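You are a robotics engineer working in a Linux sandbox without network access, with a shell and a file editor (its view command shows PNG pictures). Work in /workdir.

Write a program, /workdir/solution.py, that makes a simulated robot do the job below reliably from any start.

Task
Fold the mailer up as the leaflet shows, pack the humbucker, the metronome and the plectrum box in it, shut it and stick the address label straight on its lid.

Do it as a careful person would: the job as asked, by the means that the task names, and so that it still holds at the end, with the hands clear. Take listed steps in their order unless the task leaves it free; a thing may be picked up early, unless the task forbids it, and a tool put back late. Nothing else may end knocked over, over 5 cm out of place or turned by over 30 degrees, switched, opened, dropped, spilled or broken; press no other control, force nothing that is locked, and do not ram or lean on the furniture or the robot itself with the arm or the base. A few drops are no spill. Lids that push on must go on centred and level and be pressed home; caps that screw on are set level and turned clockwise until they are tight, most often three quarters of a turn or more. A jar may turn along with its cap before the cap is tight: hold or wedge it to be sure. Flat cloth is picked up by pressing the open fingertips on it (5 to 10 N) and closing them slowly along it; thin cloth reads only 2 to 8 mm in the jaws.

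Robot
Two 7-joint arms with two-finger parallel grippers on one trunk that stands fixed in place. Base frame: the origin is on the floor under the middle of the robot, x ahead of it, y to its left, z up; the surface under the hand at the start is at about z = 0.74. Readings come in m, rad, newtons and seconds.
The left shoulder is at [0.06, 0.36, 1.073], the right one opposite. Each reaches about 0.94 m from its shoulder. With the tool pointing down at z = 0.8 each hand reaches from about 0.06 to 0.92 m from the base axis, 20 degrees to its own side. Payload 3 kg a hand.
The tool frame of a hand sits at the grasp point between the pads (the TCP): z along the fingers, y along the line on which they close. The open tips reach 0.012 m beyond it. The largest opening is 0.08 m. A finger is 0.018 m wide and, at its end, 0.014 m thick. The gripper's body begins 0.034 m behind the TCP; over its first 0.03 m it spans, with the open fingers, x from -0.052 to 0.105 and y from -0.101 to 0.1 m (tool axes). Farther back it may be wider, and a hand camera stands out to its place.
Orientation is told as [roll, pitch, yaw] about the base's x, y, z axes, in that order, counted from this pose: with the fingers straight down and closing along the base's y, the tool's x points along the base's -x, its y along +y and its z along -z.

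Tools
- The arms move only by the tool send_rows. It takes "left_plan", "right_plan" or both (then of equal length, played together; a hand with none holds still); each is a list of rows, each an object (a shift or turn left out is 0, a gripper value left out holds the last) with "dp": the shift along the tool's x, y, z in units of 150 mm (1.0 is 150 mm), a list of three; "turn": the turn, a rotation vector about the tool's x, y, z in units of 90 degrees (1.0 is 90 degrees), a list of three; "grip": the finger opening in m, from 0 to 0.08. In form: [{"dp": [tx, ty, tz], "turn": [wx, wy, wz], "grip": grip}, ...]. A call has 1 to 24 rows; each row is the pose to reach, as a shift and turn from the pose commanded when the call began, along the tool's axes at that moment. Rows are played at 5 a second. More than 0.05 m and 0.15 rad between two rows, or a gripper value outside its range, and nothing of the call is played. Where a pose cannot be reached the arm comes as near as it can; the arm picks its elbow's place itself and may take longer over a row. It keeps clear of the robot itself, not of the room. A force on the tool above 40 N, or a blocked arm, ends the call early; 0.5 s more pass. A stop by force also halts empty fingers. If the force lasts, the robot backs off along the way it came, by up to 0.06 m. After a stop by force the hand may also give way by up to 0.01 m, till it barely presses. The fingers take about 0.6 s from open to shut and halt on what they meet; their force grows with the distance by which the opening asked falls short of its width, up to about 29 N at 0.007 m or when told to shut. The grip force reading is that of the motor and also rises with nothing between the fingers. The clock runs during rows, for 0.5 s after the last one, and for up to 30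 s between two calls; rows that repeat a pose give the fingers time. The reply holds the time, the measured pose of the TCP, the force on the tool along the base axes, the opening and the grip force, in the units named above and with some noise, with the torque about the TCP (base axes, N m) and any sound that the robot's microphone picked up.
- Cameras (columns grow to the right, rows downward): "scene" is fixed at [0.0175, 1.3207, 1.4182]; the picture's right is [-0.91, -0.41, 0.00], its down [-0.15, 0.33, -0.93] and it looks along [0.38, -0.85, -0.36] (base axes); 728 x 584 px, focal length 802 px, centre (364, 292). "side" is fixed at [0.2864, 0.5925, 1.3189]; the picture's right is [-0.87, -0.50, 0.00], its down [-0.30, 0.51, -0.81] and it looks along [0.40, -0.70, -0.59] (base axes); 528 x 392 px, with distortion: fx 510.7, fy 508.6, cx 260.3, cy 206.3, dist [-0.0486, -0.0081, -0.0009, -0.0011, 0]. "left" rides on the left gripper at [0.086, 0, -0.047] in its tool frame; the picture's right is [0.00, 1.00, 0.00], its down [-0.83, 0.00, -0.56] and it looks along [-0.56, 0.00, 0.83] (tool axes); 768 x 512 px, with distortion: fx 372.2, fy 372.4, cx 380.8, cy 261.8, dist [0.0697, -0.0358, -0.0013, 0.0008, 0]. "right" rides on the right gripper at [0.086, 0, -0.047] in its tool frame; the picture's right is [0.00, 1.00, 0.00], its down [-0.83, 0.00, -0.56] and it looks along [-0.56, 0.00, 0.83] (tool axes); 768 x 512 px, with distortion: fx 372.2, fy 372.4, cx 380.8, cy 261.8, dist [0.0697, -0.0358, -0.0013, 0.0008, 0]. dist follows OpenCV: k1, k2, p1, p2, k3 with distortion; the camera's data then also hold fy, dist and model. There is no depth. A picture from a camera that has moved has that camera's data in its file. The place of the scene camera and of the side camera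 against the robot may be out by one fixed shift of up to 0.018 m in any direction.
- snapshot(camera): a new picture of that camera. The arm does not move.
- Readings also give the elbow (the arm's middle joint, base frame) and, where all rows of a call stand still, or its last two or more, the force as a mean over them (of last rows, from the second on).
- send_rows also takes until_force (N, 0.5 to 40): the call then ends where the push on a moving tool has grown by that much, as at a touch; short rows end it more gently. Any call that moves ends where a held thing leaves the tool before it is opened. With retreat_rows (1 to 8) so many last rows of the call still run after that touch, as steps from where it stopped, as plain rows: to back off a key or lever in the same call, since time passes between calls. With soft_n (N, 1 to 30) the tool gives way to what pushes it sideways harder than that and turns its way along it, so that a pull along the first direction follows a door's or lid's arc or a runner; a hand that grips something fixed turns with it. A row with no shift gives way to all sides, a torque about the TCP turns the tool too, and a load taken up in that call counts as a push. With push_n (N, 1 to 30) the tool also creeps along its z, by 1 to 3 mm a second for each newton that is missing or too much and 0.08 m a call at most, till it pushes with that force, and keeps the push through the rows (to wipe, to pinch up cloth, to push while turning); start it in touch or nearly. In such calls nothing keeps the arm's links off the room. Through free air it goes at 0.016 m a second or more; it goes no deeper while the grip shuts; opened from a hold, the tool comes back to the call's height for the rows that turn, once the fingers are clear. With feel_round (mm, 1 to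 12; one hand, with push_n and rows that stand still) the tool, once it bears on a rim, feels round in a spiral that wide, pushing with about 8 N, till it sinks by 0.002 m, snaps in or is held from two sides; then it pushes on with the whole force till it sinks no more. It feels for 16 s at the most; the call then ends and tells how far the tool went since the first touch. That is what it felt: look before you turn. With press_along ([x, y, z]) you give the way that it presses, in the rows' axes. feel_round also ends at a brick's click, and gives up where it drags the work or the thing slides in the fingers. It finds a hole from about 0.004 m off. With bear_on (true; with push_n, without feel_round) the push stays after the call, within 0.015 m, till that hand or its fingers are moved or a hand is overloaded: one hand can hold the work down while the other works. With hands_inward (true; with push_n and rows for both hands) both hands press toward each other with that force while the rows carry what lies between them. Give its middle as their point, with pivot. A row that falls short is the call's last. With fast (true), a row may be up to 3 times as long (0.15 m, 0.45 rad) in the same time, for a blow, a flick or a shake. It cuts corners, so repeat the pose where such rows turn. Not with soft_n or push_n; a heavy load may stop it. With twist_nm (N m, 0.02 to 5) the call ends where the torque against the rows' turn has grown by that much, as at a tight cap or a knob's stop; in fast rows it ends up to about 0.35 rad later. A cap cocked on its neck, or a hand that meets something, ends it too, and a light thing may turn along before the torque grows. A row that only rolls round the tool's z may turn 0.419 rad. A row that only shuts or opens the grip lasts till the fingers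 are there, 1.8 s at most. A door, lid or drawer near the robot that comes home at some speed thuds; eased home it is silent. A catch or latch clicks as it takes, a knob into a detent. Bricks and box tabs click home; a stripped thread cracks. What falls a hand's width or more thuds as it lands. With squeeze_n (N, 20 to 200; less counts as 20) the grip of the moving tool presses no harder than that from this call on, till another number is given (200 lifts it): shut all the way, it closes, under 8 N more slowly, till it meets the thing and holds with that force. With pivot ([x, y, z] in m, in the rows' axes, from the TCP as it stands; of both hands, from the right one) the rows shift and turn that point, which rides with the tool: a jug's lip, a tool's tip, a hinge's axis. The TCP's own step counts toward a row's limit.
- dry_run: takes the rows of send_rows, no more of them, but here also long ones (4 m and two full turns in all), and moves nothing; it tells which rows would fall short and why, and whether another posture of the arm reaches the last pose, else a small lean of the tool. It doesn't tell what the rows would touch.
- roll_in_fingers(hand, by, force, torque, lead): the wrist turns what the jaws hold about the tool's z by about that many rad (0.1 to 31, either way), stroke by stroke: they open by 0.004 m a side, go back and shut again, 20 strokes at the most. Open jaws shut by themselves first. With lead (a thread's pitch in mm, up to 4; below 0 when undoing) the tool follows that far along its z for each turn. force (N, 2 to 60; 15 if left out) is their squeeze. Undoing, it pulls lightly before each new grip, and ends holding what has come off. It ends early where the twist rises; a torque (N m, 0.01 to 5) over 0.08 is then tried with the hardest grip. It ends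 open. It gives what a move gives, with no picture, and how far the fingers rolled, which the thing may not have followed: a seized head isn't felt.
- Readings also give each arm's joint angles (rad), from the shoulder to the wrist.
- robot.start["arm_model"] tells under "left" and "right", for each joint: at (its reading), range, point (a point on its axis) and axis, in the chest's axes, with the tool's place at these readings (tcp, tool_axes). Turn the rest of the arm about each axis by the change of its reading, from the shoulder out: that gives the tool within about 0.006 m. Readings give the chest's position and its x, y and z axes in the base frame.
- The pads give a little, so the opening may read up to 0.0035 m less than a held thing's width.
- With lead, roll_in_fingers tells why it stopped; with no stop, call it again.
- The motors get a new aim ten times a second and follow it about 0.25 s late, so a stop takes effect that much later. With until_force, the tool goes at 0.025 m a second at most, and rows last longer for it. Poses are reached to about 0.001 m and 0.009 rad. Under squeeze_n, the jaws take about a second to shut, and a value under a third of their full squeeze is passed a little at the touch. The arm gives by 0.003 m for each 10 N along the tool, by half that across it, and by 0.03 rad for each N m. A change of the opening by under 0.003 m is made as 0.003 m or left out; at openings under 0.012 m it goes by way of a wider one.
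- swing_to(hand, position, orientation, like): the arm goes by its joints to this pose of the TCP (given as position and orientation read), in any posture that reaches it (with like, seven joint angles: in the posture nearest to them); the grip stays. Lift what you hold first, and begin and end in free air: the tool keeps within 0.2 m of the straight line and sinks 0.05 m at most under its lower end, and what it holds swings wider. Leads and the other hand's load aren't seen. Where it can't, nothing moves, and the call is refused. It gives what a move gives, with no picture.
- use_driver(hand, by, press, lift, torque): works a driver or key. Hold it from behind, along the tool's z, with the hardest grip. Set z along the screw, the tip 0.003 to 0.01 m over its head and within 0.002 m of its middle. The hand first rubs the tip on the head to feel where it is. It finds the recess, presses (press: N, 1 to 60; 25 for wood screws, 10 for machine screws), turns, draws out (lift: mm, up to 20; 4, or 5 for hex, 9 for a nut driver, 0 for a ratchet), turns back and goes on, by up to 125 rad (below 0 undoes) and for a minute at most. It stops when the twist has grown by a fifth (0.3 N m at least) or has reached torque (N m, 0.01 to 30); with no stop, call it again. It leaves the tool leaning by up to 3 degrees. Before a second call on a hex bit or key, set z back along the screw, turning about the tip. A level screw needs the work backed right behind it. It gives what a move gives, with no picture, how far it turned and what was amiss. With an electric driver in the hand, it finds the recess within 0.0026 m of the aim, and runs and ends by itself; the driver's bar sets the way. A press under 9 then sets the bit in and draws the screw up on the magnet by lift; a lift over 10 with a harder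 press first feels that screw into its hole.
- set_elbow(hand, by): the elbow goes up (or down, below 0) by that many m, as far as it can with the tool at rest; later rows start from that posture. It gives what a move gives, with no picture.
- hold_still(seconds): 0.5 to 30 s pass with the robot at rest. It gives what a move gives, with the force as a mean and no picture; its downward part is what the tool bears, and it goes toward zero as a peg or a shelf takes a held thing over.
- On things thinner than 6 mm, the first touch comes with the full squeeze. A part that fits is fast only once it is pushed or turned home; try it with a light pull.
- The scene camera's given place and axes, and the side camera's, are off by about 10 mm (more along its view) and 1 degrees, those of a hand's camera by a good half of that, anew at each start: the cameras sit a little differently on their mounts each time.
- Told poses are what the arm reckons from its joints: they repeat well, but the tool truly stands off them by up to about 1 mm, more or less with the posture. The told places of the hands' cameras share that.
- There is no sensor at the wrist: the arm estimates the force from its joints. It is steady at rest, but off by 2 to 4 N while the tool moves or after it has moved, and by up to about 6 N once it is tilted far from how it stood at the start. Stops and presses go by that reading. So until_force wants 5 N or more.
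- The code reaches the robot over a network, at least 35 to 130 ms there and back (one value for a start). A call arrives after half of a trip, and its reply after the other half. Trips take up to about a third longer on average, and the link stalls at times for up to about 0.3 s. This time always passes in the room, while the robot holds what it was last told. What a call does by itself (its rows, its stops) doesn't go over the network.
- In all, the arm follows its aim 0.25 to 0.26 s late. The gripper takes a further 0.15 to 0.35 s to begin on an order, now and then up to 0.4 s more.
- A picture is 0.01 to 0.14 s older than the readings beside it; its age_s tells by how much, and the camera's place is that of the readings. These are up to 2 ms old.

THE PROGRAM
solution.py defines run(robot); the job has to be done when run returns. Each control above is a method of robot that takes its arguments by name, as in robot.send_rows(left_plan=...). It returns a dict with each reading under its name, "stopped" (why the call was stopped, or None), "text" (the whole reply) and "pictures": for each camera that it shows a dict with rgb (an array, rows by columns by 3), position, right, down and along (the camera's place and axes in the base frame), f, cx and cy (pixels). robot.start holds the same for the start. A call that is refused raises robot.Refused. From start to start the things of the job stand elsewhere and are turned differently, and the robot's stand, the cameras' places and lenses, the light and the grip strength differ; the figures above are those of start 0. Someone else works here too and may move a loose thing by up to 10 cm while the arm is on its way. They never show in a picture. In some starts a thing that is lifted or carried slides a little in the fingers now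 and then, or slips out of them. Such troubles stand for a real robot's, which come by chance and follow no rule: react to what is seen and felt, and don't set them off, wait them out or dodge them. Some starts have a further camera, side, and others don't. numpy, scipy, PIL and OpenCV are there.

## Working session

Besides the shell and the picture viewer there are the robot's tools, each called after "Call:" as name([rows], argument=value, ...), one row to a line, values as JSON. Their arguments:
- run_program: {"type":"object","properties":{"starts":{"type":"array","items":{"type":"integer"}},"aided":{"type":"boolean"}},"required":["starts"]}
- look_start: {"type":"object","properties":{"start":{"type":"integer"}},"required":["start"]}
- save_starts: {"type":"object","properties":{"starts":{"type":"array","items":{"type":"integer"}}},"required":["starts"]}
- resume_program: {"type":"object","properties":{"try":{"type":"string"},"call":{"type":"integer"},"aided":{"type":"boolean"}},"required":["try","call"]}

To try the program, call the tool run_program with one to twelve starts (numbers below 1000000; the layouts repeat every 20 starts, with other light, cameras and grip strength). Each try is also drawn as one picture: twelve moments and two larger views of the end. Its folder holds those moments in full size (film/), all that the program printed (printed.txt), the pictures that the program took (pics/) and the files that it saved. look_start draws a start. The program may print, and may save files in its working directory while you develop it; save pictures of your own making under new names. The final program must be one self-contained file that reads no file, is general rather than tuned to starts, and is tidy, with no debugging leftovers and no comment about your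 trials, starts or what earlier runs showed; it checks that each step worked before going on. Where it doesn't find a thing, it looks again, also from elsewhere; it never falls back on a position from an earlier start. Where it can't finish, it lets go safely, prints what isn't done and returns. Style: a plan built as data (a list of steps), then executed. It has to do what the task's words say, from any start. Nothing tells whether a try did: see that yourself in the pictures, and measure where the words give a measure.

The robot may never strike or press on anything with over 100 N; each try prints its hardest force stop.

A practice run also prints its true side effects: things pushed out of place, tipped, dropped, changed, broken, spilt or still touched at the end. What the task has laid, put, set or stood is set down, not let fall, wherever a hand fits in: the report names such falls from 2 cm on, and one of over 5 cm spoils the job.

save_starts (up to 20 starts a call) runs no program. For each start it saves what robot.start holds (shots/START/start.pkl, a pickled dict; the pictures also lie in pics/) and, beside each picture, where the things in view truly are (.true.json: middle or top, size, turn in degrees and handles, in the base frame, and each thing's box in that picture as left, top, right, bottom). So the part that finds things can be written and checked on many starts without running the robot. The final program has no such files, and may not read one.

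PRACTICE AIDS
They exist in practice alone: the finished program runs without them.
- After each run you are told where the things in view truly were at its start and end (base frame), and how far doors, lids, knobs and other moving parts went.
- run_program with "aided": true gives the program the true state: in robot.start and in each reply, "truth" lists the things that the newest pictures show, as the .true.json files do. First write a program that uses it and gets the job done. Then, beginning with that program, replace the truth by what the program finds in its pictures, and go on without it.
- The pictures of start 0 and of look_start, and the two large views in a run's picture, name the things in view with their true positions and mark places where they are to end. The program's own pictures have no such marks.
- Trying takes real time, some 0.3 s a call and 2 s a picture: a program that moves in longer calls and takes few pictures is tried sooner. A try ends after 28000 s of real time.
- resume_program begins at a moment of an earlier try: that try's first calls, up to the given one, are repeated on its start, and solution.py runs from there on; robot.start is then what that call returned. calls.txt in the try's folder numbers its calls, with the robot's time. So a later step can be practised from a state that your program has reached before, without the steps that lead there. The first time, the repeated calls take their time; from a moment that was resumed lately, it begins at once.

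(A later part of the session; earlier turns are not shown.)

```bash
cd /workdir; cat src/g_fold.py src/h_pack.py
```

```text
# ---------------------------------------------------------------- front and back walls
# Card springs back to about 0.6 of its fold, so each crease is folded well past square and held there.

def bear(arms, hand, above, force, height, drag=(0, 0, 0)):
    """Keep pressing the mailer down; above gives the hand's pose at a height over its touch."""
    low = above(-5)._replace(p=above(-5).p + drag)
    arms.go(hand, above(height), above(4))
    arms.go(hand, above(0), low, step=3)
    arms.go(hand, low, low, low, push_n=force, bear_on=True, press_along=(-low.R[2]).tolist())


def unbear(arms, hand, above, height):
    arms.go(hand, above(20))
    arms.wait(0.5)
    arms.sync(hand)
    arms.go(hand, above(height))


def on_floor(box):
    return lambda z: box.at((-52, -4, CARD + z), -90, 22, 90, x=-9, grip=78)


def beside_lid(box, point):
    return box.at(point, -80, 55, 10, y=-40, grip=80)


def under_lid(box, angle, u=64):
    """One finger under the lid while lid and back wall stand at that angle."""
    return beside_lid(box, (u, *((51.5, HINGE) + 170 * unit(angle) + 13 * unit(angle - 90))))


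def raise_back_wall(job):
    """Tip the blank over the table's edge, get a finger under the lid, and lift it."""
    arms, box = job.arms, job.box()
    arm_length = 96 - (box.point(-50, 0, 0)[0] - job.edge)

    def lever(z):
        return box.at((-50, -96, CARD + z), -90, x=-9, grip=30)

    arms.both({"left": [lever(60), lever(4)], "right": [beside_lid(box, (140, 140, 170)), beside_lid(box, (108, 218, 130))]})
    arms.go("left", lever(-arm_length * math.tan(math.radians(15)) - 1.5), step=2)
    arms.go("right", beside_lid(box, (108, 218, 34)), beside_lid(box, (62, 218, 34)), under_lid(box, 17))
    arms.go("left", lever(0), lever(3), lever(50))
    bear(arms, "left", on_floor(box), 28, 55, (-2, 0, 0))
    arms.go("right", *[under_lid(box, a) for a in (28, 37, 46, 54, 63, 72, 50, 35, 22)],
            under_lid(box, 22, 104), beside_lid(box, (150, 180, 170)))
    unbear(arms, "left", on_floor(box), 120)
    job.angles["back wall"] = 34
    job.look("back wall")


def behind_front_wall(box, angle, gap=0):
    """The fingertip that pushes the front wall to that angle: first under its edge, then on its face."""
    along_wall, normal = unit(angle), unit(angle - 90)
    out, z = HINGE * normal + (53 * along_wall + 14 * unit(242) if angle < 62 else 39 * along_wall)
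    return at_front(box, (30, -51.5 - out - gap, HINGE + z))


def at_front(box, point):
    return box.at(point, 90, 28, -90, x=9, y=-47, grip=80)


def fold_front_wall(job):
    arms, box = job.arms, job.box()
    way_in = [at_front(box, point) for point in ((160, -90, 130), (85, -100, 90), (35, -118, 40))]
    way_in[0].p[0] = max(way_in[0].p[0], 380)
    bear(arms, "left", on_floor(box), 28, 120)
    arms.swing("right", way_in[0], "lean back")
    arms.go("right", *way_in[1:], behind_front_wall(box, -4, 14),
            *[behind_front_wall(box, a) for a in np.linspace(-4, 143, 16)])
    arms.wait(10)
    arms.go("right", *[behind_front_wall(box, a) for a in (124, 105, 87, 68)], behind_front_wall(box, 68, 25), *way_in[::-1])
    arms.swing("right", station(box))
    unbear(arms, "left", on_floor(box), 120)
    job.angles["front wall"] = 80
    job.look("front wall")


def fold_back_wall(job):
    arms, box = job.arms, job.box()
    start = min(job.angles["back wall"], 90) - 14

    def on_side_wall(z):
        return box.at((-183, 0, CARD + z), 180, 10, 180, x=9, grip=68)

    bear(arms, "left", on_side_wall, 28, 70)
    arms.go("right", beside_lid(box, (130, 180, 170)), under_lid(box, start, 104),
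            *[under_lid(box, a) for a in np.linspace(start, 152, 16)])
    arms.wait(25)
    arms.go("right", *[under_lid(box, a) for a in np.linspace(143, 78, 8)], under_lid(box, 78, 104), station(box))
    unbear(arms, "left", on_side_wall, 90)
    job.angles["back wall"] = 80
    job.look("back wall")


# ---------------------------------------------------------------- ears and side walls

def on_front_wall(end, wall=90, grip=None, back=0, down=0):
    """The other hand pinching the front wall, which stands at that angle."""
    pose = end.at((-63, -51.5, 32.4 - down), 180, 22, 180, grip=grip, back=back)
    return swivel(pose, end.point(0, -51.5, HINGE), end.axes[:, 0], 90 - wall)


def pinch(arms, end, wall):
    arms.swing(end.other, on_front_wall(end, wall, 30, 90), "lean out")
    arms.go(end.other, on_front_wall(end, wall, 30, 40), on_front_wall(end, wall, 30, 2))
    arms.grip(end.other, 0)
    arms.go(end.other, on_front_wall(end))


def unpinch(arms, end, wall):
    arms.go(end.other, on_front_wall(end))
    arms.grip(end.other, 30)
    arms.go(end.other, on_front_wall(end, wall), on_front_wall(end, wall, back=90))
    arms.swing(end.other, station(end.seen_from(-end.side)))


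def slide(job, side, site):
    """Slide the pinched mailer to a site; the free hand goes along above it."""
    start, job.place = job.box(side), job.sites[site]
    end = job.box(side)
    job.arms.both({end.other: [on_front_wall(start, down=-1), on_front_wall(end, down=-1), on_front_wall(end)],
                   end.hand: [job.arms.aim[end.hand], station(end)]}, step=15)
    return end


def fold_front_ear(arms, end):
    def behind(angle, gap=0, z=27):
        normal = unit(angle - 90)
        point = (95, -51.5) + 31 * unit(angle) + normal * (HINGE + gap + np.abs(normal) @ (7, 9))
        return end.at((*point, z), -90, y=47, grip=80)

    arms.go(end.hand, behind(0, 8, 90), behind(0, 8), *map(behind, np.linspace(0, 148, 10)))
    arms.wait(3)
    arms.go(end.hand, behind(124), behind(99), behind(75), behind(75, 6, 90))


# By the ear's angle: the camera's bearing, the lean along u and against v, the opening, and the
# fingertip's place along the ear, up the wall and off the ear.
BACK_EAR = [(0, 0, 36, 0, 80, 40, 26, 14), (30, -15, 36, 6, 80, 38, 26, 12), (55, -45, 30, 19, 60, 37, 28, 10),
            (75, -75, 24, 22, 25, 36, 29, 8), (100, -90, 24, 20, 10, 36, 29, 8), (150, -90, 24, 21, 10, 36, 29, 10)]


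def fold_back_ear(arms, end, wall):
    up, inward, outward = vec(0, *unit(wall)), vec(0, *unit(wall + 90)), vec(1, 0, 0)

    def behind(angle, shift=(0, 0, 0), back=0):
        camera, lean_u, lean_v, grip, out, height, off = blend(BACK_EAR, angle)
        c, s = unit(angle)
        point = (95, 51.5, HINGE) + (outward * c + inward * s) * out + up * height + (outward * s - inward * c) * off
        return end.at(point + shift, camera, math.hypot(lean_u, lean_v), bearing((lean_u, -lean_v)),
                      y=grip / 2 + 7, grip=grip, back=back)

    arms.swing(end.hand, behind(0, (35, 0, 90)))
    arms.go(end.hand, behind(0, (35, 10, 0)), behind(0, (0, 10, 0)),
            *map(behind, (15, 30, 45, 63, 82, 100, 115, 130, 145)))
    arms.wait(6)
    arms.go(end.hand, behind(100), behind(85), behind(85, (15, 0, 0)), behind(85, (15, 0, 0), 70))
    arms.swing(end.hand, end.at((200, -20, 130), -90, 10, grip=0))


# The way of the fingertip that rolls a side wall over: u, z, the hand's lean and its opening.
ROLL = [(209, 16, 26, 0), (198, 27, 32, 0), (182, 41, 39, 0), (165, 56, 45, 0), (147, 69, 48, 10),
        (130, 77, 50, 45), (116, 76, 50, 60), (100, 74, 50, 55), (84, 74, 47, 48), (71, 74, 45, 42),
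        (62, 60, 25, 42), (63, 45, 10, 38), (70, 30, 0, 30), (80, 22, 0, 20)]
TUCK_IN = [(72, 22), (68, 15), (76, 16), (80, 18), (84, 20), (88, 22), (91, 23)]


def rolling(end, u, z, lean, grip):
    return end.at((u, np.interp(lean, (5, 25), (-20, -28)), z), -90, lean, y=grip / 2, grip=grip)


def astride(end, palm, grip, lean=0, out=0):
    """A finger on each side of the double wall, with the palm at that height."""
    pose = end.at((99.7 - max(grip, 9.7) / 2 + out, -20, palm - 46), -90, grip=grip)
    return swivel(pose, end.point(95, 0, 35), end.axes[:, 1], -end.side * lean)


def roll_side_wall(arms, end, first):
    """Tip the mailer to get a finger under the side wall, and roll that up, over and down."""
    heel, angle = (212, 6) if first else (100, 9)
    tipped = swivel(on_front_wall(end, 85), end.point(-heel, 0, 0), end.axes[:, 1], -end.side * angle)
    path = [rolling(end, *row) for row in ROLL]
    outside = rolling(end, ROLL[0][0] + 25, *ROLL[0][1:])
    arms.both({end.other: [tipped], end.hand: [raised(outside, 80)]})
    arms.go(end.hand, outside)
    arms.both({end.other: [tipped, on_front_wall(end), on_front_wall(end, down=5)], end.hand: path[:2]}, step=8)
    for pose in path[2:]:
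        arms.go(end.hand, pose, step=12)


def press_home(arms, end, *presses):
    """Press the double wall with the palm until its tab clicks into the floor."""
    clicks = arms.clicks
    for press in presses:
        if arms.clicks == clicks:
            arms.go(end.hand, *[astride(end, *press)] * 3, step=3)


def square_up(arms, end):
    """Stand the back wall upright, keep it so by clamping its ear, and stand the front wall upright."""
    far = end.seen_from(-end.side)
    arms.go(end.hand, astride(end, 63, 16), astride(end, 56, 16), step=3)
    unpinch(arms, end, 80)
    arms.go(end.other, beside_lid(far, (150, 150, 190)), under_lid(far, 62, 110), under_lid(far, 62, 40), under_lid(far, 76, 40))
    arms.go(end.other, under_lid(far, 100, 40), step=10)
    arms.go(end.hand, *[astride(end, 56, 0)] * 2, step=3)
    arms.go(end.hand, *[astride(end, 52, 0, 2)] * 2, step=3)
    arms.go(end.other, under_lid(far, 76, 40), under_lid(far, 76, 110), station(far))
    pinch(arms, end, 82)
    arms.go(end.other, on_front_wall(end, 92), on_front_wall(end, 92, down=2))


def fold_end(job, side):
    """Fold in both ears of one end and roll its side wall over them until the tab clicks."""
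    arms, first = job.arms, not job.latched
    pinch(arms, job.box(side), job.angles["front wall"])
    end = slide(job, side, job.box(side).hand)
    arms.go(end.other, on_front_wall(end, down=5))
    fold_front_ear(arms, end)
    fold_back_ear(arms, end, min(job.angles["back wall"], 87))
    roll_side_wall(arms, end, first)
    clicks = arms.clicks
    if first:
        square_up(arms, end)
    else:
        arms.go(end.hand, *[rolling(end, u, z, 0, 105 - u) for u, z in TUCK_IN], step=3)
        arms.go(end.hand, astride(end, 69, 11), astride(end, 55, 11), step=3)
    if arms.clicks == clicks:
        press_home(arms, end, (51, 12), (51, 0), (50, 12))
    if arms.clicks > clicks:
        job.latched.add(side)
    arms.go(end.hand, astride(end, 60, 12), astride(end, 60, 30, out=8), astride(end, 150, 30, out=8))
    arms.swing(end.hand, station(end))
    if not first:
        end = slide(job, side, "packing")
    unpinch(arms, end, 87)
    job.angles.update({f"{end.hand} {name}": 90 for name in ("front ear", "back ear", "outer wall", "wall top", "inner wall")})
    job.angles.update({"front wall": 88, "back wall": 87})
    job.look()


# ---------------------------------------------------------------- packing

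def in_box(box, u, v, z, grip=None):
    return box.at((u, v, z), -90, grip=grip)


def look_in(job):
    """Note which items lie in the box, and where."""
    box = job.box()
    views = job.views_from({"left": in_box(box, 0, -50, 170, 80)})
    for name in ITEMS:
        place = find_item(views, name, job.place[:2], (30, 70))
        if place is not None and abs(box.local((*place[:2], 0))[0]) < 75:
            job.items[name] = place
            job.packed.add(name)


def spread(arms, box):
    """Push the items on both sides outward, to make room for the fingers between them."""
    arms.go("left", in_box(box, 0, -30, 90, 0), in_box(box, 0, -3, 40), in_box(box, 0, -3, 13))
    arms.go("left", *[in_box(box, 0, -3, 13, grip) for grip in (12, 22, 30, 35, 39, 39, 33)])
    arms.go("left", in_box(box, 0, -3, 40), in_box(box, 0, -30, 90))


def pack(job, name, u):
    arms, box = job.arms, job.box()
    if not u:
        spread(arms, box)
    arms.go("left", in_box(box, -260, -30, 220), step=45)
    pick(job, name, 8.5)
    v = box.local(arms.aim["left"].p)[1]
    arms.go("left", raised(arms.aim["left"], 40), in_box(box, -260, v, 79), in_box(box, -260, -30, 79),
            in_box(box, u, -30, 79), in_box(box, u, -5, 72), in_box(box, u, -5, 30), step=40)
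    arms.go("left", in_box(box, u, -5, 12.2), step=4, until_force=8)
    arms.grip("left", arms.opening("left") + 6)
    arms.go("left", in_box(box, u, -5, 30), in_box(box, u, -30, 79))
    look_in(job)


# ---------------------------------------------------------------- wings, tuck flap and lid

def on_tuck_flap(end, v, grip=None, back=0, down=0):
    return end.at((4, v, 172 - down), 180, 28, 180, grip=grip, back=back)


def behind_wing(end, angle, gap=0, out=33, height=57):
    stance = (-68, 62, -24)
    normal = vec(*unit(90 - angle), 0)
    x, y, z = end.at((0, 0, 0), *stance).R.T @ end.axes @ (normal * (end.side, 1, 1))
    finger = 9 * abs(x) + 14 * abs(y) + max(18 * z, 0)
    point = vec(*((87, 51.5) + out * unit(-angle)), TOP - HINGE + height)
    return end.at(point + normal * (HINGE + gap + finger), *stance, grip=0)


def fold_wing(job, side):
    """One hand holds the lid by its tuck flap and presses the box down; the other folds the wing."""
    arms, end = job.arms, job.box(side)
    low = on_tuck_flap(end, 51.5, down=4)
    arms.go(end.hand, station(end), step=45)
    arms.swing(end.other, on_tuck_flap(end, 43, 50, 70), "lean out")
    arms.go(end.other, on_tuck_flap(end, 45))
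    arms.go(end.other, *[on_tuck_flap(end, 51.5, 0)] * 5)
    arms.go(end.other, low, step=2)
    arms.go(end.other, *[low] * 8, push_n=24, bear_on=True, press_along=(-low.R[2]).tolist())
    arms.swing(end.hand, end.at((170, 60, 170), -68, 62, -24, grip=0), "lean out")
    arms.go(end.hand, behind_wing(end, 0, 12, 45, 90), behind_wing(end, 0, 12),
            *[behind_wing(end, a) for a in np.linspace(7, 152, 16)])
    arms.wait(6)
    arms.go(end.hand, *[behind_wing(end, a) for a in (134, 116, 98, 80)], behind_wing(end, 80, 20),
            behind_wing(end, 80, 40, height=110))
    arms.swing(end.hand, station(end))
    arms.go(end.other, *[on_tuck_flap(end, 51.5, 30, down=-12)] * 3)
    arms.sync(end.other)
    arms.go(end.other, on_tuck_flap(end, 49, 40, 70))
    arms.swing(end.other, station(end.seen_from(-side)))
    job.angles[end.hand + " lid wing"] = 84
    job.look(end.hand + " lid wing")


def on_lid(lid, length, out=0):
    """The point (v, z) that far along the lid and off its middle plane, the lid shut by that angle."""
    return (51.5, TOP - 1.3) + length * unit(90 + lid) + out * unit(lid)


def on_tuck(lid, tuck, length, out=0):
    return on_lid(lid, 99.7) + length * unit(90 + lid + tuck) + out * unit(lid + tuck)


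def fork(box, point, lean, grip, finger=0, u=0):
    """Closing across the lid. Finger 1 aims the pad of the rear finger, -1 that of the front one."""
    return box.at((u, *point), 0, lean, -90, y=-finger * grip / 2, grip=grip)


def ridge(box, lid, tuck, on_flap, on_top, gap):
    """One fingertip on the tuck flap and the other on the lid."""
    front, rear = on_tuck(lid, tuck, on_flap, HINGE), on_lid(lid, on_top, HINGE + gap)
    return fork(box, front, bearing(rear - front), np.linalg.norm(rear - front), -1)


def fold_tuck_flap(arms, box):
    """Turn the flap forward in a pinch, then press its edge down."""
    def on_edge(tuck, up):
        return fork(box, on_tuck(1, tuck, 46) + (0, HINGE + up + 14 * max(0, math.tan(math.radians(tuck - 90)))), 0, 0)

    arms.go("right", fork(box, (0, 260), 0, 50, u=190), fork(box, (42, 240), 0, 50), fork(box, (45, 158), 0, 50), step=45)
    arms.go("right", *[fork(box, (51, 158), 0, 0)] * 5)
    arms.go("right", *[fork(box, on_tuck(min(a / 2, 9), a, 2) - (0, 2.5), a + min(a / 2, 9), 0) for a in np.linspace(0, 51, 8)])
    arms.wait(2)
    arms.go("right", *[fork(box, on_tuck(lid, a, 2) - (0, 1), a + lid, 0) for a, lid in ((38, 6), (26, 2.5))])
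    arms.go("right", *[fork(box, on_tuck(2, 28, 4), 30, 30)] * 3, fork(box, on_tuck(2, 28, 62), 30, 30))
    arms.go("right", on_edge(27, 15), on_edge(27, 15))
    arms.go("right", on_edge(27, -4), step=4)
    for angles in (np.linspace(27, 50, 7), np.linspace(50, 100, 7)):
        arms.go("right", *[on_edge(a, -np.interp(a, (27, 90), (5, 1))) for a in angles[1:]])
    arms.go("right", on_edge(80, 0), on_edge(60, 0), on_edge(50, 10), fork(box, (66, 200), 0, 80, 1))


# Tucking in: the angles of lid and flap, the fingertips' places on flap and lid, and the rear one's gap.
TUCKING = [(52, 56, 29, 86, 0), (52, 80, 29, 76, 3), (53, 100, 29, 68, 4), (55, 118, 29, 64, 4),
           (60, 118, 29, 64, 4), (66, 117, 29, 64, 4), (70, 115, 28, 66, 3), (73, 110, 25, 68, 0),
           (77, 100, 20, 70, 0), (80, 85, 15, 72, 0)]


def shut_lid(job):
    arms, box = job.arms, job.box()

    def on_wall(z):
        return box.at((-95.5 - 0.7 * max(z - 4, 0), 0, TOP + z), 0, 76, 180, x=-9, grip=68)

    arms.go("left", box.at((-260, 0, 230), 0), step=45)
    arms.swing("left", box.at((-230, 0, 200), 0, 76, 180, grip=68), "lean out")
    bear(arms, "left", on_wall, 22, 50)
    fold_tuck_flap(arms, box)
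    arms.go("right", fork(box, (66, 146), 0, 80, 1))
    arms.go("right", *[fork(box, on_lid(a, 88, HINGE), -a / 2, 80, 1) for a in np.linspace(0, 52, 7)])
    arms.go("right", *[fork(box, on_lid(52, 88, HINGE), -26, 42, 1)] * 3)
    for row in TUCKING:
        arms.go("right", ridge(box, *row), step=6)
    for lid, length, lean in ((82, 73, 6), (88, 76, 0), (91, 80, 0)):
        arms.go("right", fork(box, on_lid(lid, length, HINGE), lean, 60, 1), step=5)
    arms.wait(5)
    arms.go("right", fork(box, (-28, 70), 0, 60, 1), fork(box, (-28, 130), 0, 60, 1), step=10)
    unbear(arms, "left", on_wall, 60)
    arms.go("left", box.at((-230, 0, 200), 0, 76, 180))
    arms.swing("left", station(job.box(-1)))
    job.angles.update({"back wall": 90, "lid": 90, "tuck flap": 90, "left lid wing": 90, "right lid wing": 90})
    job.look("lid", "tuck flap")
```

```bash
cd /workdir; cat dev/steps.py
```

```text
def cs(a): return V(math.cos(d2r(a)),math.sin(d2r(a)))
def blend(table,x):
    t=np.array(table,float); return [np.interp(x,t[:,0],c) for c in t[:,1:].T]
class Side:
    """box frame as seen from one of its ends: u counts towards that end"""
    def __init__(s,F,sign): s.F=F; s.s=sign; s.hand='right' if sign>0 else 'left'; s.other='left' if sign>0 else 'right'
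    def R(s,cam,lean=0,to=0): return s.F.R(cam,lean,to) if s.s>0 else s.F.R(180-cam,lean,180-to)
    def at(s,pt,cam,lean=0,to=0,y=0,x=0,g=None,back=0):
        p=s.F.at((s.s*pt[0],pt[1],pt[2]),s.R(cam,lean,to),(x,s.s*y,12+back))
        return p if g is None else p+(g/1000,)
def swivel(pose,c,w):
    Q=Rot.from_rotvec(w).as_matrix(); return (c+Q@(pose[0]-c),Q@pose[1])+tuple(pose[2:])
def pinch_pose(S,wall=90,g=None,back=0,h=31,down=0):
    p=S.at((-63,-51.5,1.4+h-down),180,22,180,g=g,back=back)
    return swivel(p,S.F.W(0,-51.5,1.4),S.F.M[:,0]*d2r(90-wall))
def front_ear(b,S,top=148,dwell=3):
    def at(a,off=0,z=27):
        d=cs(a); n=V(d[1],-d[0]); c=V(95,-51.5)+31*d+n*(1.4+off+7*abs(n[0])+9*abs(n[1]))
        return S.at((*c,z),-90,y=47,g=80)
    b.move(**{S.hand:[at(0,8,90),at(0,8)]+[at(a) for a in np.linspace(0,top,10)]})
    b.wait(dwell); b.show('front ear top')
    b.move(**{S.hand:[at(a) for a in np.linspace(top,75,4)[1:]]+[at(75,6,90)]}); b.show('front ear')
BACK_EAR=[(0,0,36,0,80,40,26,14),(30,-15,36,6,80,38,26,12),(55,-45,30,19,60,37,28,10),(75,-75,24,22,25,36,29,8),(100,-90,24,20,10,36,29,8),(150,-90,24,21,10,36,29,10)]
def back_ear(b,S,wall=80,top=145,dwell=6,draw=None):
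    up=V(0,*cs(wall)); inn=V(0,*cs(wall+90))
    def at(a,d=(0,0,0),back=0):
        cam,lu,lv,g,r,h,off=blend(BACK_EAR,a); c,s=cs(a)
        return S.at(V(95,51.5,1.4)+(V(c,0,0)+inn*s)*r+up*h+(V(s,0,0)-inn*c)*off+d,cam,math.hypot(lu,lv),math.degrees(math.atan2(-lv,lu)),y=g/2+7,g=g,back=back)
    b.swing(S.hand,*at(0,(35,0,90))); b.move(**{S.hand:[at(0,(35,10,0)),at(0,(0,10,0))]}); draw and draw('be0')
    for a0,a1 in((0,45),(45,100),(100,top)):
        b.move(**{S.hand:[at(a) for a in np.linspace(a0,a1,4)[1:]]}); draw and draw(f'be{a1}'); b.show(f'back ear {a1}'); b.where(S.hand)
    b.wait(dwell); b.show('back ear top')
    b.move(**{S.hand:[at(100),at(85),at(85,(15,0,0)),at(85,(15,0,0),70)]}); b.show('back ear')
    b.swing(S.hand,*S.at((200,-20,130),-90,10,0,g=0))
ROLL=[(209,16,26,0),(198,27,32,0),(182,41,39,0),(165,56,45,0),(147,69,48,10),(130,77,50,45),(116,76,50,60),(100,74,50,55),(84,74,47,48),(71,74,45,42),(62,60,25,42),(63,45,10,38),(70,30,0,30),(80,22,0,20)]
def roll_pose(S,u,z,lean,g,du=0,dz=0):
    """u, z: the pad's edge of the inner fingertip"""
    return S.at((u+du,np.interp(lean,(5,25),(-20,-28)),z+dz),-90,lean,0,y=g/2,g=g)
def roll(b,S,draw=None,far=212,tip=6,wall=85):
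    F=S.F; held=pinch_pose(S); pivot=F.W(-S.s*far,0,0); path=[roll_pose(S,*r) for r in ROLL]
    tipped=swivel(pinch_pose(S,wall),pivot,-S.s*F.M[:,1]*d2r(tip))
    b.move(**{S.other:[tipped],S.hand:[roll_pose(S,*ROLL[0],25,80)]}); b.show('tipped')
    b.move(**{S.hand:[roll_pose(S,*ROLL[0],25)]}); draw and draw('under')
    b.move(**{S.other:[tipped,held,pinch_pose(S,down=5)],S.hand:[path[0],path[1],path[1]]},step=0.008); b.show('lifted'); draw and draw('lifted')
    for k in range(2,len(path)):
        b.move(**{S.hand:[path[k]]},step=0.012); b.show(f'fold {k}'); draw and draw(f'f{k}')
def astride(S,z,g,lean=0,du=0):
    """fingers either side of the double wall, the outer one on its face; z is the height of the palm"""
    pose=S.at((99.7-max(g,9.7)/2+du,-20,z-46),-90,g=g)
    return swivel(pose,S.F.W(S.s*95,0,35),-S.s*S.F.M[:,1]*d2r(lean))
def seat(b,S,say=None):
    b.move(**{S.hand:[roll_pose(S,u,z,0,105-u) for u,z in((72,22),(68,15),(76,16),(80,18),(84,20),(88,22),(91,23))]},step=0.003); b.show('pushed out')
    b.move(**{S.hand:[astride(S,69,11),astride(S,55,11),astride(S,52,11)]},step=0.003); b.show('palm')
    return b.clicks
def square_up(b,S,wall=82,say=None):
    T=Side(S.F,-S.s); H=S.other
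    def go(*a,**k):
        r=b.move(**{S.hand:[astride(S,*a,**k)]*2},step=0.003); b.show(f'astride {a}'); say and say()
        return 'click' in r['text']
    go(63,16); go(56,16); unpinch(b,S)
    b.move(**{H:[lid_at(T,(150,150,190)),lid_pose(T,62,110),lid_pose(T,62,40),lid_pose(T,76,40)]}); b.show('behind'); say and say()
    b.move(**{H:[lid_pose(T,100,40)]},step=0.01); b.show('pushed'); say and say()
    go(56,0); go(52,0,lean=2)
    b.move(**{H:[lid_pose(T,76,40),lid_pose(T,76,110),station(T)]}); b.show('lid free'); say and say()
    pinch(b,S,wall,down=2,end=92); say and say()
    return go(51,12) or go(51,0) or go(50,12)
def unpinch(b,S):
    b.move(**{S.other:[pinch_pose(S)]}); b.grip(S.other,0.03)
    b.move(**{S.other:[pinch_pose(S,80,g=30),pinch_pose(S,80,g=30,back=90)]}); b.swing(S.other,*station(Side(S.F,-S.s)))
def leave(b,S,F2):
    b.move(**{S.hand:[astride(S,60,12),astride(S,60,30,du=8),astride(S,150,30,du=8)]}); b.swing(S.hand,*station(Side(F2,S.s))); b.show('left it')
def slide(b,S,F2):
    b.move(**{S.other:[pinch_pose(S,down=-1),pinch_pose(Side(F2,S.s),down=-1),pinch_pose(Side(F2,S.s))]},step=0.015); b.show('slid')

def bear(b,hand,at,force=28,high=70,drag=(0,0,0)):
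    """at(z) is the pose that is z above touch"""
    low=at(-5); low=(low[0]+V(*drag)/1000,)+low[1:]
    b.move(**{hand:[at(high),at(4)]}); b.move(**{hand:[at(0),low]},step=0.003)
    b.move(**{hand:[low]*3},push_n=force,bear_on=True,press_along=[float(x) for x in low[1].T@V(0,0,-1)]); b.cmd[hand]=low[:2]
def unbear(b,hand,at,high=70):
    b.move(**{hand:[at(20)]}); b.wait(0.5); b.sync(hand); b.move(**{hand:[at(high)]})
def base_hold(S): return lambda z: S.at((-52,-4,2.8+z),-90,22,90,x=-9,g=78)
def flap_hold(S): return lambda z: S.at((-183,0,2.8+z),180,10,180,x=9,g=68)
def wall_pose(S,a,lean=28,d=14,extra=0):
    o,z=sweep(a,53,lean,d); p=S.at((30,-51.5-o-extra,z),90,lean,-90,x=9,y=-47,g=80); return p
def wall_hover(S): return S.at((35,-118,40),90,28,-90,x=9,y=-47,g=80)
def wall_side(S): return S.at((85,-100,90),90,28,-90,x=9,y=-47,g=80)
def wall_turn(S):
    p,R,g=S.at((160,-90,130),90,28,-90,x=9,y=-47,g=80); p[0]=max(p[0],0.38); return p,R,g
def station(S,cam=0):
    p,R=S.at((190,0,150),cam); p[0]=max(p[0],0.40); return p,R,0.08
def lid_at(S,pt): return S.at(pt,-80,55,10,y=-40,g=80)
def lid_pose(S,a,u=64,r=170): return lid_at(S,(u,*(V(51.5,1.4)+r*cs(a)+13*cs(a-90))))
def lever_pose(S,z): return S.at((-50,-96,2.8+z),-90,x=-9,g=30)
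def raise_back(b,S,top=64,edge=75,draw=None):
    b.move(**{S.other:[lever_pose(S,60),lever_pose(S,4)],S.hand:[lid_at(S,(140,140,170)),lid_at(S,(108,218,130))]})
    b.move(**{S.other:[lever_pose(S,-(96-edge)*math.tan(d2r(15))-1.5)]},step=0.002); angles(b,'lever'); print(b.T.get('mailer tuck flap',{}).get('centre'))
    b.move(**{S.hand:[lid_at(S,(108,218,34)),lid_at(S,(62,218,34)),lid_pose(S,17)]}); draw and draw('under')
    b.move(**{S.other:[lever_pose(S,0),lever_pose(S,3),lever_pose(S,50)]}); b.show('propped')
    bear(b,S.other,base_hold(S),drag=(-2,0,0),high=55); b.show('held'); b.where(S.other)
    b.move(**{S.hand:[lid_pose(S,a) for a in np.linspace(19,top+8,7)[1:]]}); angles(b,'bw top'); draw and draw('bw')
    b.move(**{S.hand:[lid_pose(S,a) for a in(50,35,22)]+[lid_pose(S,22,104),lid_at(S,(150,180,170)),station(S)]}); b.show('bw')
def crease_front(b,S,dwell=10,draw=None):
    b.swing(S.hand,*wall_turn(S)); b.move(**{S.hand:[wall_side(S),wall_hover(S),wall_pose(S,-4,extra=14)]})
    b.move(**{S.hand:[wall_pose(S,a) for a in np.linspace(-4,143,16)]}); b.wait(dwell); b.show('fw top'); b.where(S.hand); b.where(S.other); draw and draw('fw2')
    b.move(**{S.hand:[wall_pose(S,a) for a in np.linspace(143,68,5)[1:]]+[wall_pose(S,68,extra=25),wall_hover(S),wall_side(S),wall_turn(S)]}); b.show('fw')
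    b.swing(S.hand,*station(S))
def crease_back(b,S,dwell=25,draw=None):
    b.move(**{S.hand:[lid_at(S,(130,180,170)),lid_pose(S,20,104),lid_pose(S,20),lid_pose(S,29)]})
    unbear(b,S.other,base_hold(S)); b.show('let go')
    bear(b,S.other,flap_hold(S)); b.show('held')
    b.move(**{S.hand:[lid_pose(S,a) for a in np.linspace(29,152,15)[1:]]}); b.wait(dwell); angles(b,'bw top'); draw and draw('bw2')
    b.move(**{S.hand:[lid_pose(S,a) for a in np.linspace(152,78,9)[1:]]+[lid_pose(S,78,104),station(S)]}); angles(b,'bw')
    unbear(b,S.other,flap_hold(S),90); angles(b,'free')

def cage_poses(x,y,yaw,z,gap=1.5):
    G=Frame(V(x,y,0.74),rz(yaw)); R=G.R(-90)
    return dict(left=G.at((-156.2-gap,61.8+gap,z),R)+(0,),right=G.at((156.2+gap,-61.8-gap,z),R)+(0,))
def cage(b,P,Q):
    def go(*poses,**kw): b.move(left=[p['left'] for p in poses],right=[p['right'] for p in poses],**kw)
    go(cage_poses(*P,60,6)); go(cage_poses(*P,5,6)); go(cage_poses(*P,0.7,6),cage_poses(*P,0.7),step=0.003)
    go(*[cage_poses(*(np.array(P)*(1-t)+np.array(Q)*t),0.7) for t in np.linspace(0,1,6)[1:]],step=0.008)
    go(cage_poses(*Q,0.7,5),cage_poses(*Q,70,5)); angles(b,'caged')
def pinch(b,S,wall=80,down=5,end=90):
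    b.swing(S.other,*pinch_pose(S,wall,g=30,back=90),fam='C')
    b.move(**{S.other:[pinch_pose(S,wall,g=30,back=40),pinch_pose(S,wall,g=30,back=2)]})
    b.grip(S.other,0); b.show('pinched'); b.where(S.other)
    b.move(**{S.other:[pinch_pose(S,end),pinch_pose(S,end,down=down)]}); b.show('upright'); b.where(S.other)
def grasp_R(h,yaw):
    """tool down, closing across a thing whose long side points along yaw"""
    k=1 if h=='right' else -1; return rz(k*((k*yaw+60)%180-60))@DOWN
def shift_item(b,h,name,x,y,yaw):
    t=b.T[name]; p=V(*t['centre'][:2],0.757); R=grasp_R(h,t['yaw']); q=V(x,y,0.757); Q=grasp_R(h,yaw); up=V(0,0,0.03)
    b.move(**{h:[(V(*b.cmd[h][0][:2],0.97),b.cmd[h][1]),(V(*p[:2],0.97),R,0.07),(p+2*up,R),(p,R)]},step=0.045); b.grip(h,0); b.where(h)
    b.move(**{h:[(p+up,R),(q+up,Q),(q+V(0,0,.001),Q)]}); b.grip(h,0.06); b.move(**{h:[(V(x,y,0.97),Q)]},step=0.045)

def pack_item(b,F,name,u):
    h='left'; t=b.T[name]; R=grasp_R(h,t['yaw']); off=9 if name=='humbucker' else 8
    p=V(*t['centre'][:2],0.761)+R[:,0]*off/1000; up=V(0,0,0.07); at=lambda v,z:F.at((u,v,z),F.R(-90))
    b.move(left=[(V(*b.cmd[h][0][:2],0.97),b.cmd[h][1]),(V(*p[:2],0.97),R,0.06),(p+up/2,R),(p,R)],step=0.045); b.grip(h,0); b.where(h)
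    b.move(left=[(p+up,R),F.at((-260,F.loc(p)[1],79),F.R(-90)),F.at((-260,-30,79),F.R(-90)),at(-30,79),at(-5,72),at(-5,25)],step=0.04); b.move(left=[at(-5,12.2)],step=0.004); b.show('set '+name)
    b.grip(h,b.r['left_gripper_width']+0.006); b.move(left=[at(-5,30),at(-30,79),F.at((-260,-30,150),F.R(-90))])
def spread(b,F):
    at=lambda v,z,g:F.at((0,v,z),F.R(-90))+(g/1000,)
    b.move(left=[at(-30,90,0),at(-3,40,0),at(-3,13,0)]); b.move(left=[at(-3,13,g) for g in(12,22,30,35,39,39,33)]); b.move(left=[at(-3,40,33),at(-30,79,33),F.at((-260,-30,150),F.R(-90))]); b.show('spread')
def tuck_hold(S,v=50,g=None,back=0,down=0):
    return S.at((4,v,172-down),180,28,180,g=g,back=back)
def hold_tuck(b,S):
    H=S.other
    b.swing(H,*tuck_hold(S,43,50,70),fam='C'); b.move(**{H:[tuck_hold(S,45,50)]}); b.move(**{H:[tuck_hold(S,51.5,0)]*5}); b.show('tuck pinched'); b.where(H)
    low=tuck_hold(S,51.5,down=4); b.move(**{H:[low]},step=0.002); b.move(**{H:[low]*8},push_n=24,bear_on=True,press_along=[float(x) for x in low[1].T@V(0,0,-1)]); b.show('pressed')
def free_tuck(b,S):
    H=S.other; b.move(**{H:[tuck_hold(S,51.5,30,down=-12)]*3}); b.sync(H); b.move(**{H:[tuck_hold(S,49,40,70)]}); b.swing(H,*station(Side(S.F,-S.s)))
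WING=(-68,62,-24)
def wing_pose(S,a,gap=0,d=33,h=57):
    R=S.R(*WING); e=cs(-a); n=V(-e[1],e[0],0); c=V(87+d*e[0],51.5+d*e[1],54.3+h)
    m=(S.F.M.T@R).T@(n*V(S.s,1,1)); reach=9*abs(m[0])+14*abs(m[1])+max(18*m[2],0)
    return S.at(c+n*(1.4+gap+reach),*WING,g=0)
def fold_wing(b,S,top=152,dwell=6,draw=None):
    b.swing(S.hand,*S.at((170,60,170),*WING,g=0),fam='C')
    b.move(**{S.hand:[wing_pose(S,0,12,45,90),wing_pose(S,0,12)]}); draw and draw('w0')
    for a0,a1 in((0,30),(30,60),(60,100),(100,top)):
        b.move(**{S.hand:[wing_pose(S,a) for a in np.linspace(a0,a1,5)[1:]]}); b.show(f'wing {a1}'); draw and draw(f'w{a1}')
    b.wait(dwell); b.show('wing top'); b.where(S.hand)
    b.move(**{S.hand:[wing_pose(S,a) for a in np.linspace(top,80,5)[1:]]+[wing_pose(S,80,20),wing_pose(S,80,40,h=110)]}); b.show('wing'); b.swing(S.hand,*station(S))
def lid_point(lam,r,out=0):
    """point r along the lid from its hinge and out above its mid plane, the lid closed by lam"""
    e=cs(90+lam); return V(51.5,54.3)+r*e+out*V(e[1],-e[0])
def wall_hold(S): return lambda z: S.at((-95.5-max(z-4,0)*.7,0,55.6+z),0,76,180,x=-9,g=68)
def fork(S,vz,lean,g,finger=0,u=0,back=0):
    """closing across the lid's edge; finger +1 aims the pad of the finger behind, -1 of the one in front"""
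    return S.at((u,*vz),0,lean,-90,y=-finger*g/2,g=g,back=back)
def on_tuck(T,s,out=0,lam=4): return lid_point(lam,99.7)+s*cs(90+T+lam)+out*cs(T+lam)
def fold_tuck(b,S,draw=None):
    H=S.hand; on=on_tuck
    b.move(**{H:[fork(S,(0,260),0,50,u=190),fork(S,(42,240),0,50),fork(S,(45,158),0,50)]},step=0.045); b.move(**{H:[fork(S,(51,158),0,0)]*5}); b.show('tuck pinched'); b.where(H)
    b.move(**{H:[fork(S,on(T,2,0,min(T/2,9))-(0,2.5),T+min(T/2,9),0) for T in np.linspace(0,51,8)]}); b.wait(2); b.show('tuck turned'); draw and draw('t65'); b.where(H)
    b.move(**{H:[fork(S,on(T,2,0,l)-(0,1),T+l,0) for T,l in((38,6),(26,2.5))]}); b.move(**{H:[fork(S,on(28,4,0,2),30,30)]*3+[fork(S,on(28,62,0,2),30,30)]}); b.show('tuck free'); b.where(H)
def ridge(S,lam,T,s,r,gap=0):
    """one fingertip s along the tuck flap, the other r along the lid"""
    A=on_tuck(T,s,1.4,lam); B=lid_point(lam,r,1.4+gap); d=B-A
    return fork(S,A,math.degrees(math.atan2(d[1],d[0])),np.hypot(*d),-1)
def hold_box(b,S):
    H=S.other; b.move(**{H:[S.at((-260,0,230),0)]},step=0.045); b.swing(H,*S.at((-230,0,200),0,76,180,g=68),fam='C'); bear(b,H,wall_hold(S),22,50); b.show('held'); b.where(H)
def shut(b,S,draw=None,top=100,over=118):
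    H=S.hand
    def tips(T,up=0): return fork(S,on_tuck(T,46,0,1)+(0,1.4+up+14*max(0,math.tan(d2r(T-90)))),0,0)
    b.move(**{H:[tips(27,15)]*2}); draw and draw('t above'); b.move(**{H:[tips(27,-4)]},step=0.004); b.show('on edge')
    for a0,a1 in((27,50),(50,top)):
        b.move(**{H:[tips(T,-np.interp(T,(27,90),(5,1))) for T in np.linspace(a0,a1,7)[1:]]}); b.show(f'tuck {a1}'); draw and draw(f't{a1}')
    b.move(**{H:[tips(80),tips(60),tips(50,10),fork(S,(66,200),0,80,1),fork(S,(66,146),0,80,1)]}); b.show('tuck half')
    insert(b,S,draw,over)
def insert(b,S,draw=None,over=118):
    H=S.hand
    b.move(**{H:[fork(S,lid_point(a,88,1.4),-a/2,80,1) for a in np.linspace(0,52,7)]}); b.show('lid 50'); draw and draw('l50'); b.where(H)
    b.move(**{H:[fork(S,lid_point(52,88,1.4),-26,42,1)]*3})
    for lam,T,s,r,gap in((52,56,29,86,0),(52,80,29,76,3),(53,100,29,68,4),(55,over,29,64,4),(60,over,29,64,4),(66,over-1,29,64,4),(70,over-3,28,66,3),(73,over-8,25,68,0),(77,100,20,70,0),(80,85,15,72,0)):
        b.move(**{H:[ridge(S,lam,T,s,r,gap)]},step=0.006); b.show(f'lid {lam} {T}'); draw and draw(f'l{lam}')
    b.where(H)
    for lam,r in((82,73),(88,76),(91,80)):
        b.move(**{H:[fork(S,lid_point(lam,r,1.4),np.interp(lam,(80,88),(8,0)),60,1)]},step=0.005); b.show(f'lid {lam}')
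    draw and draw('shut'); b.wait(5); b.show('held shut'); b.move(**{H:[fork(S,(-28,70),0,60,1),fork(S,(-28,130),0,60,1)]},step=0.01); b.wait(3); b.show('let go')
```

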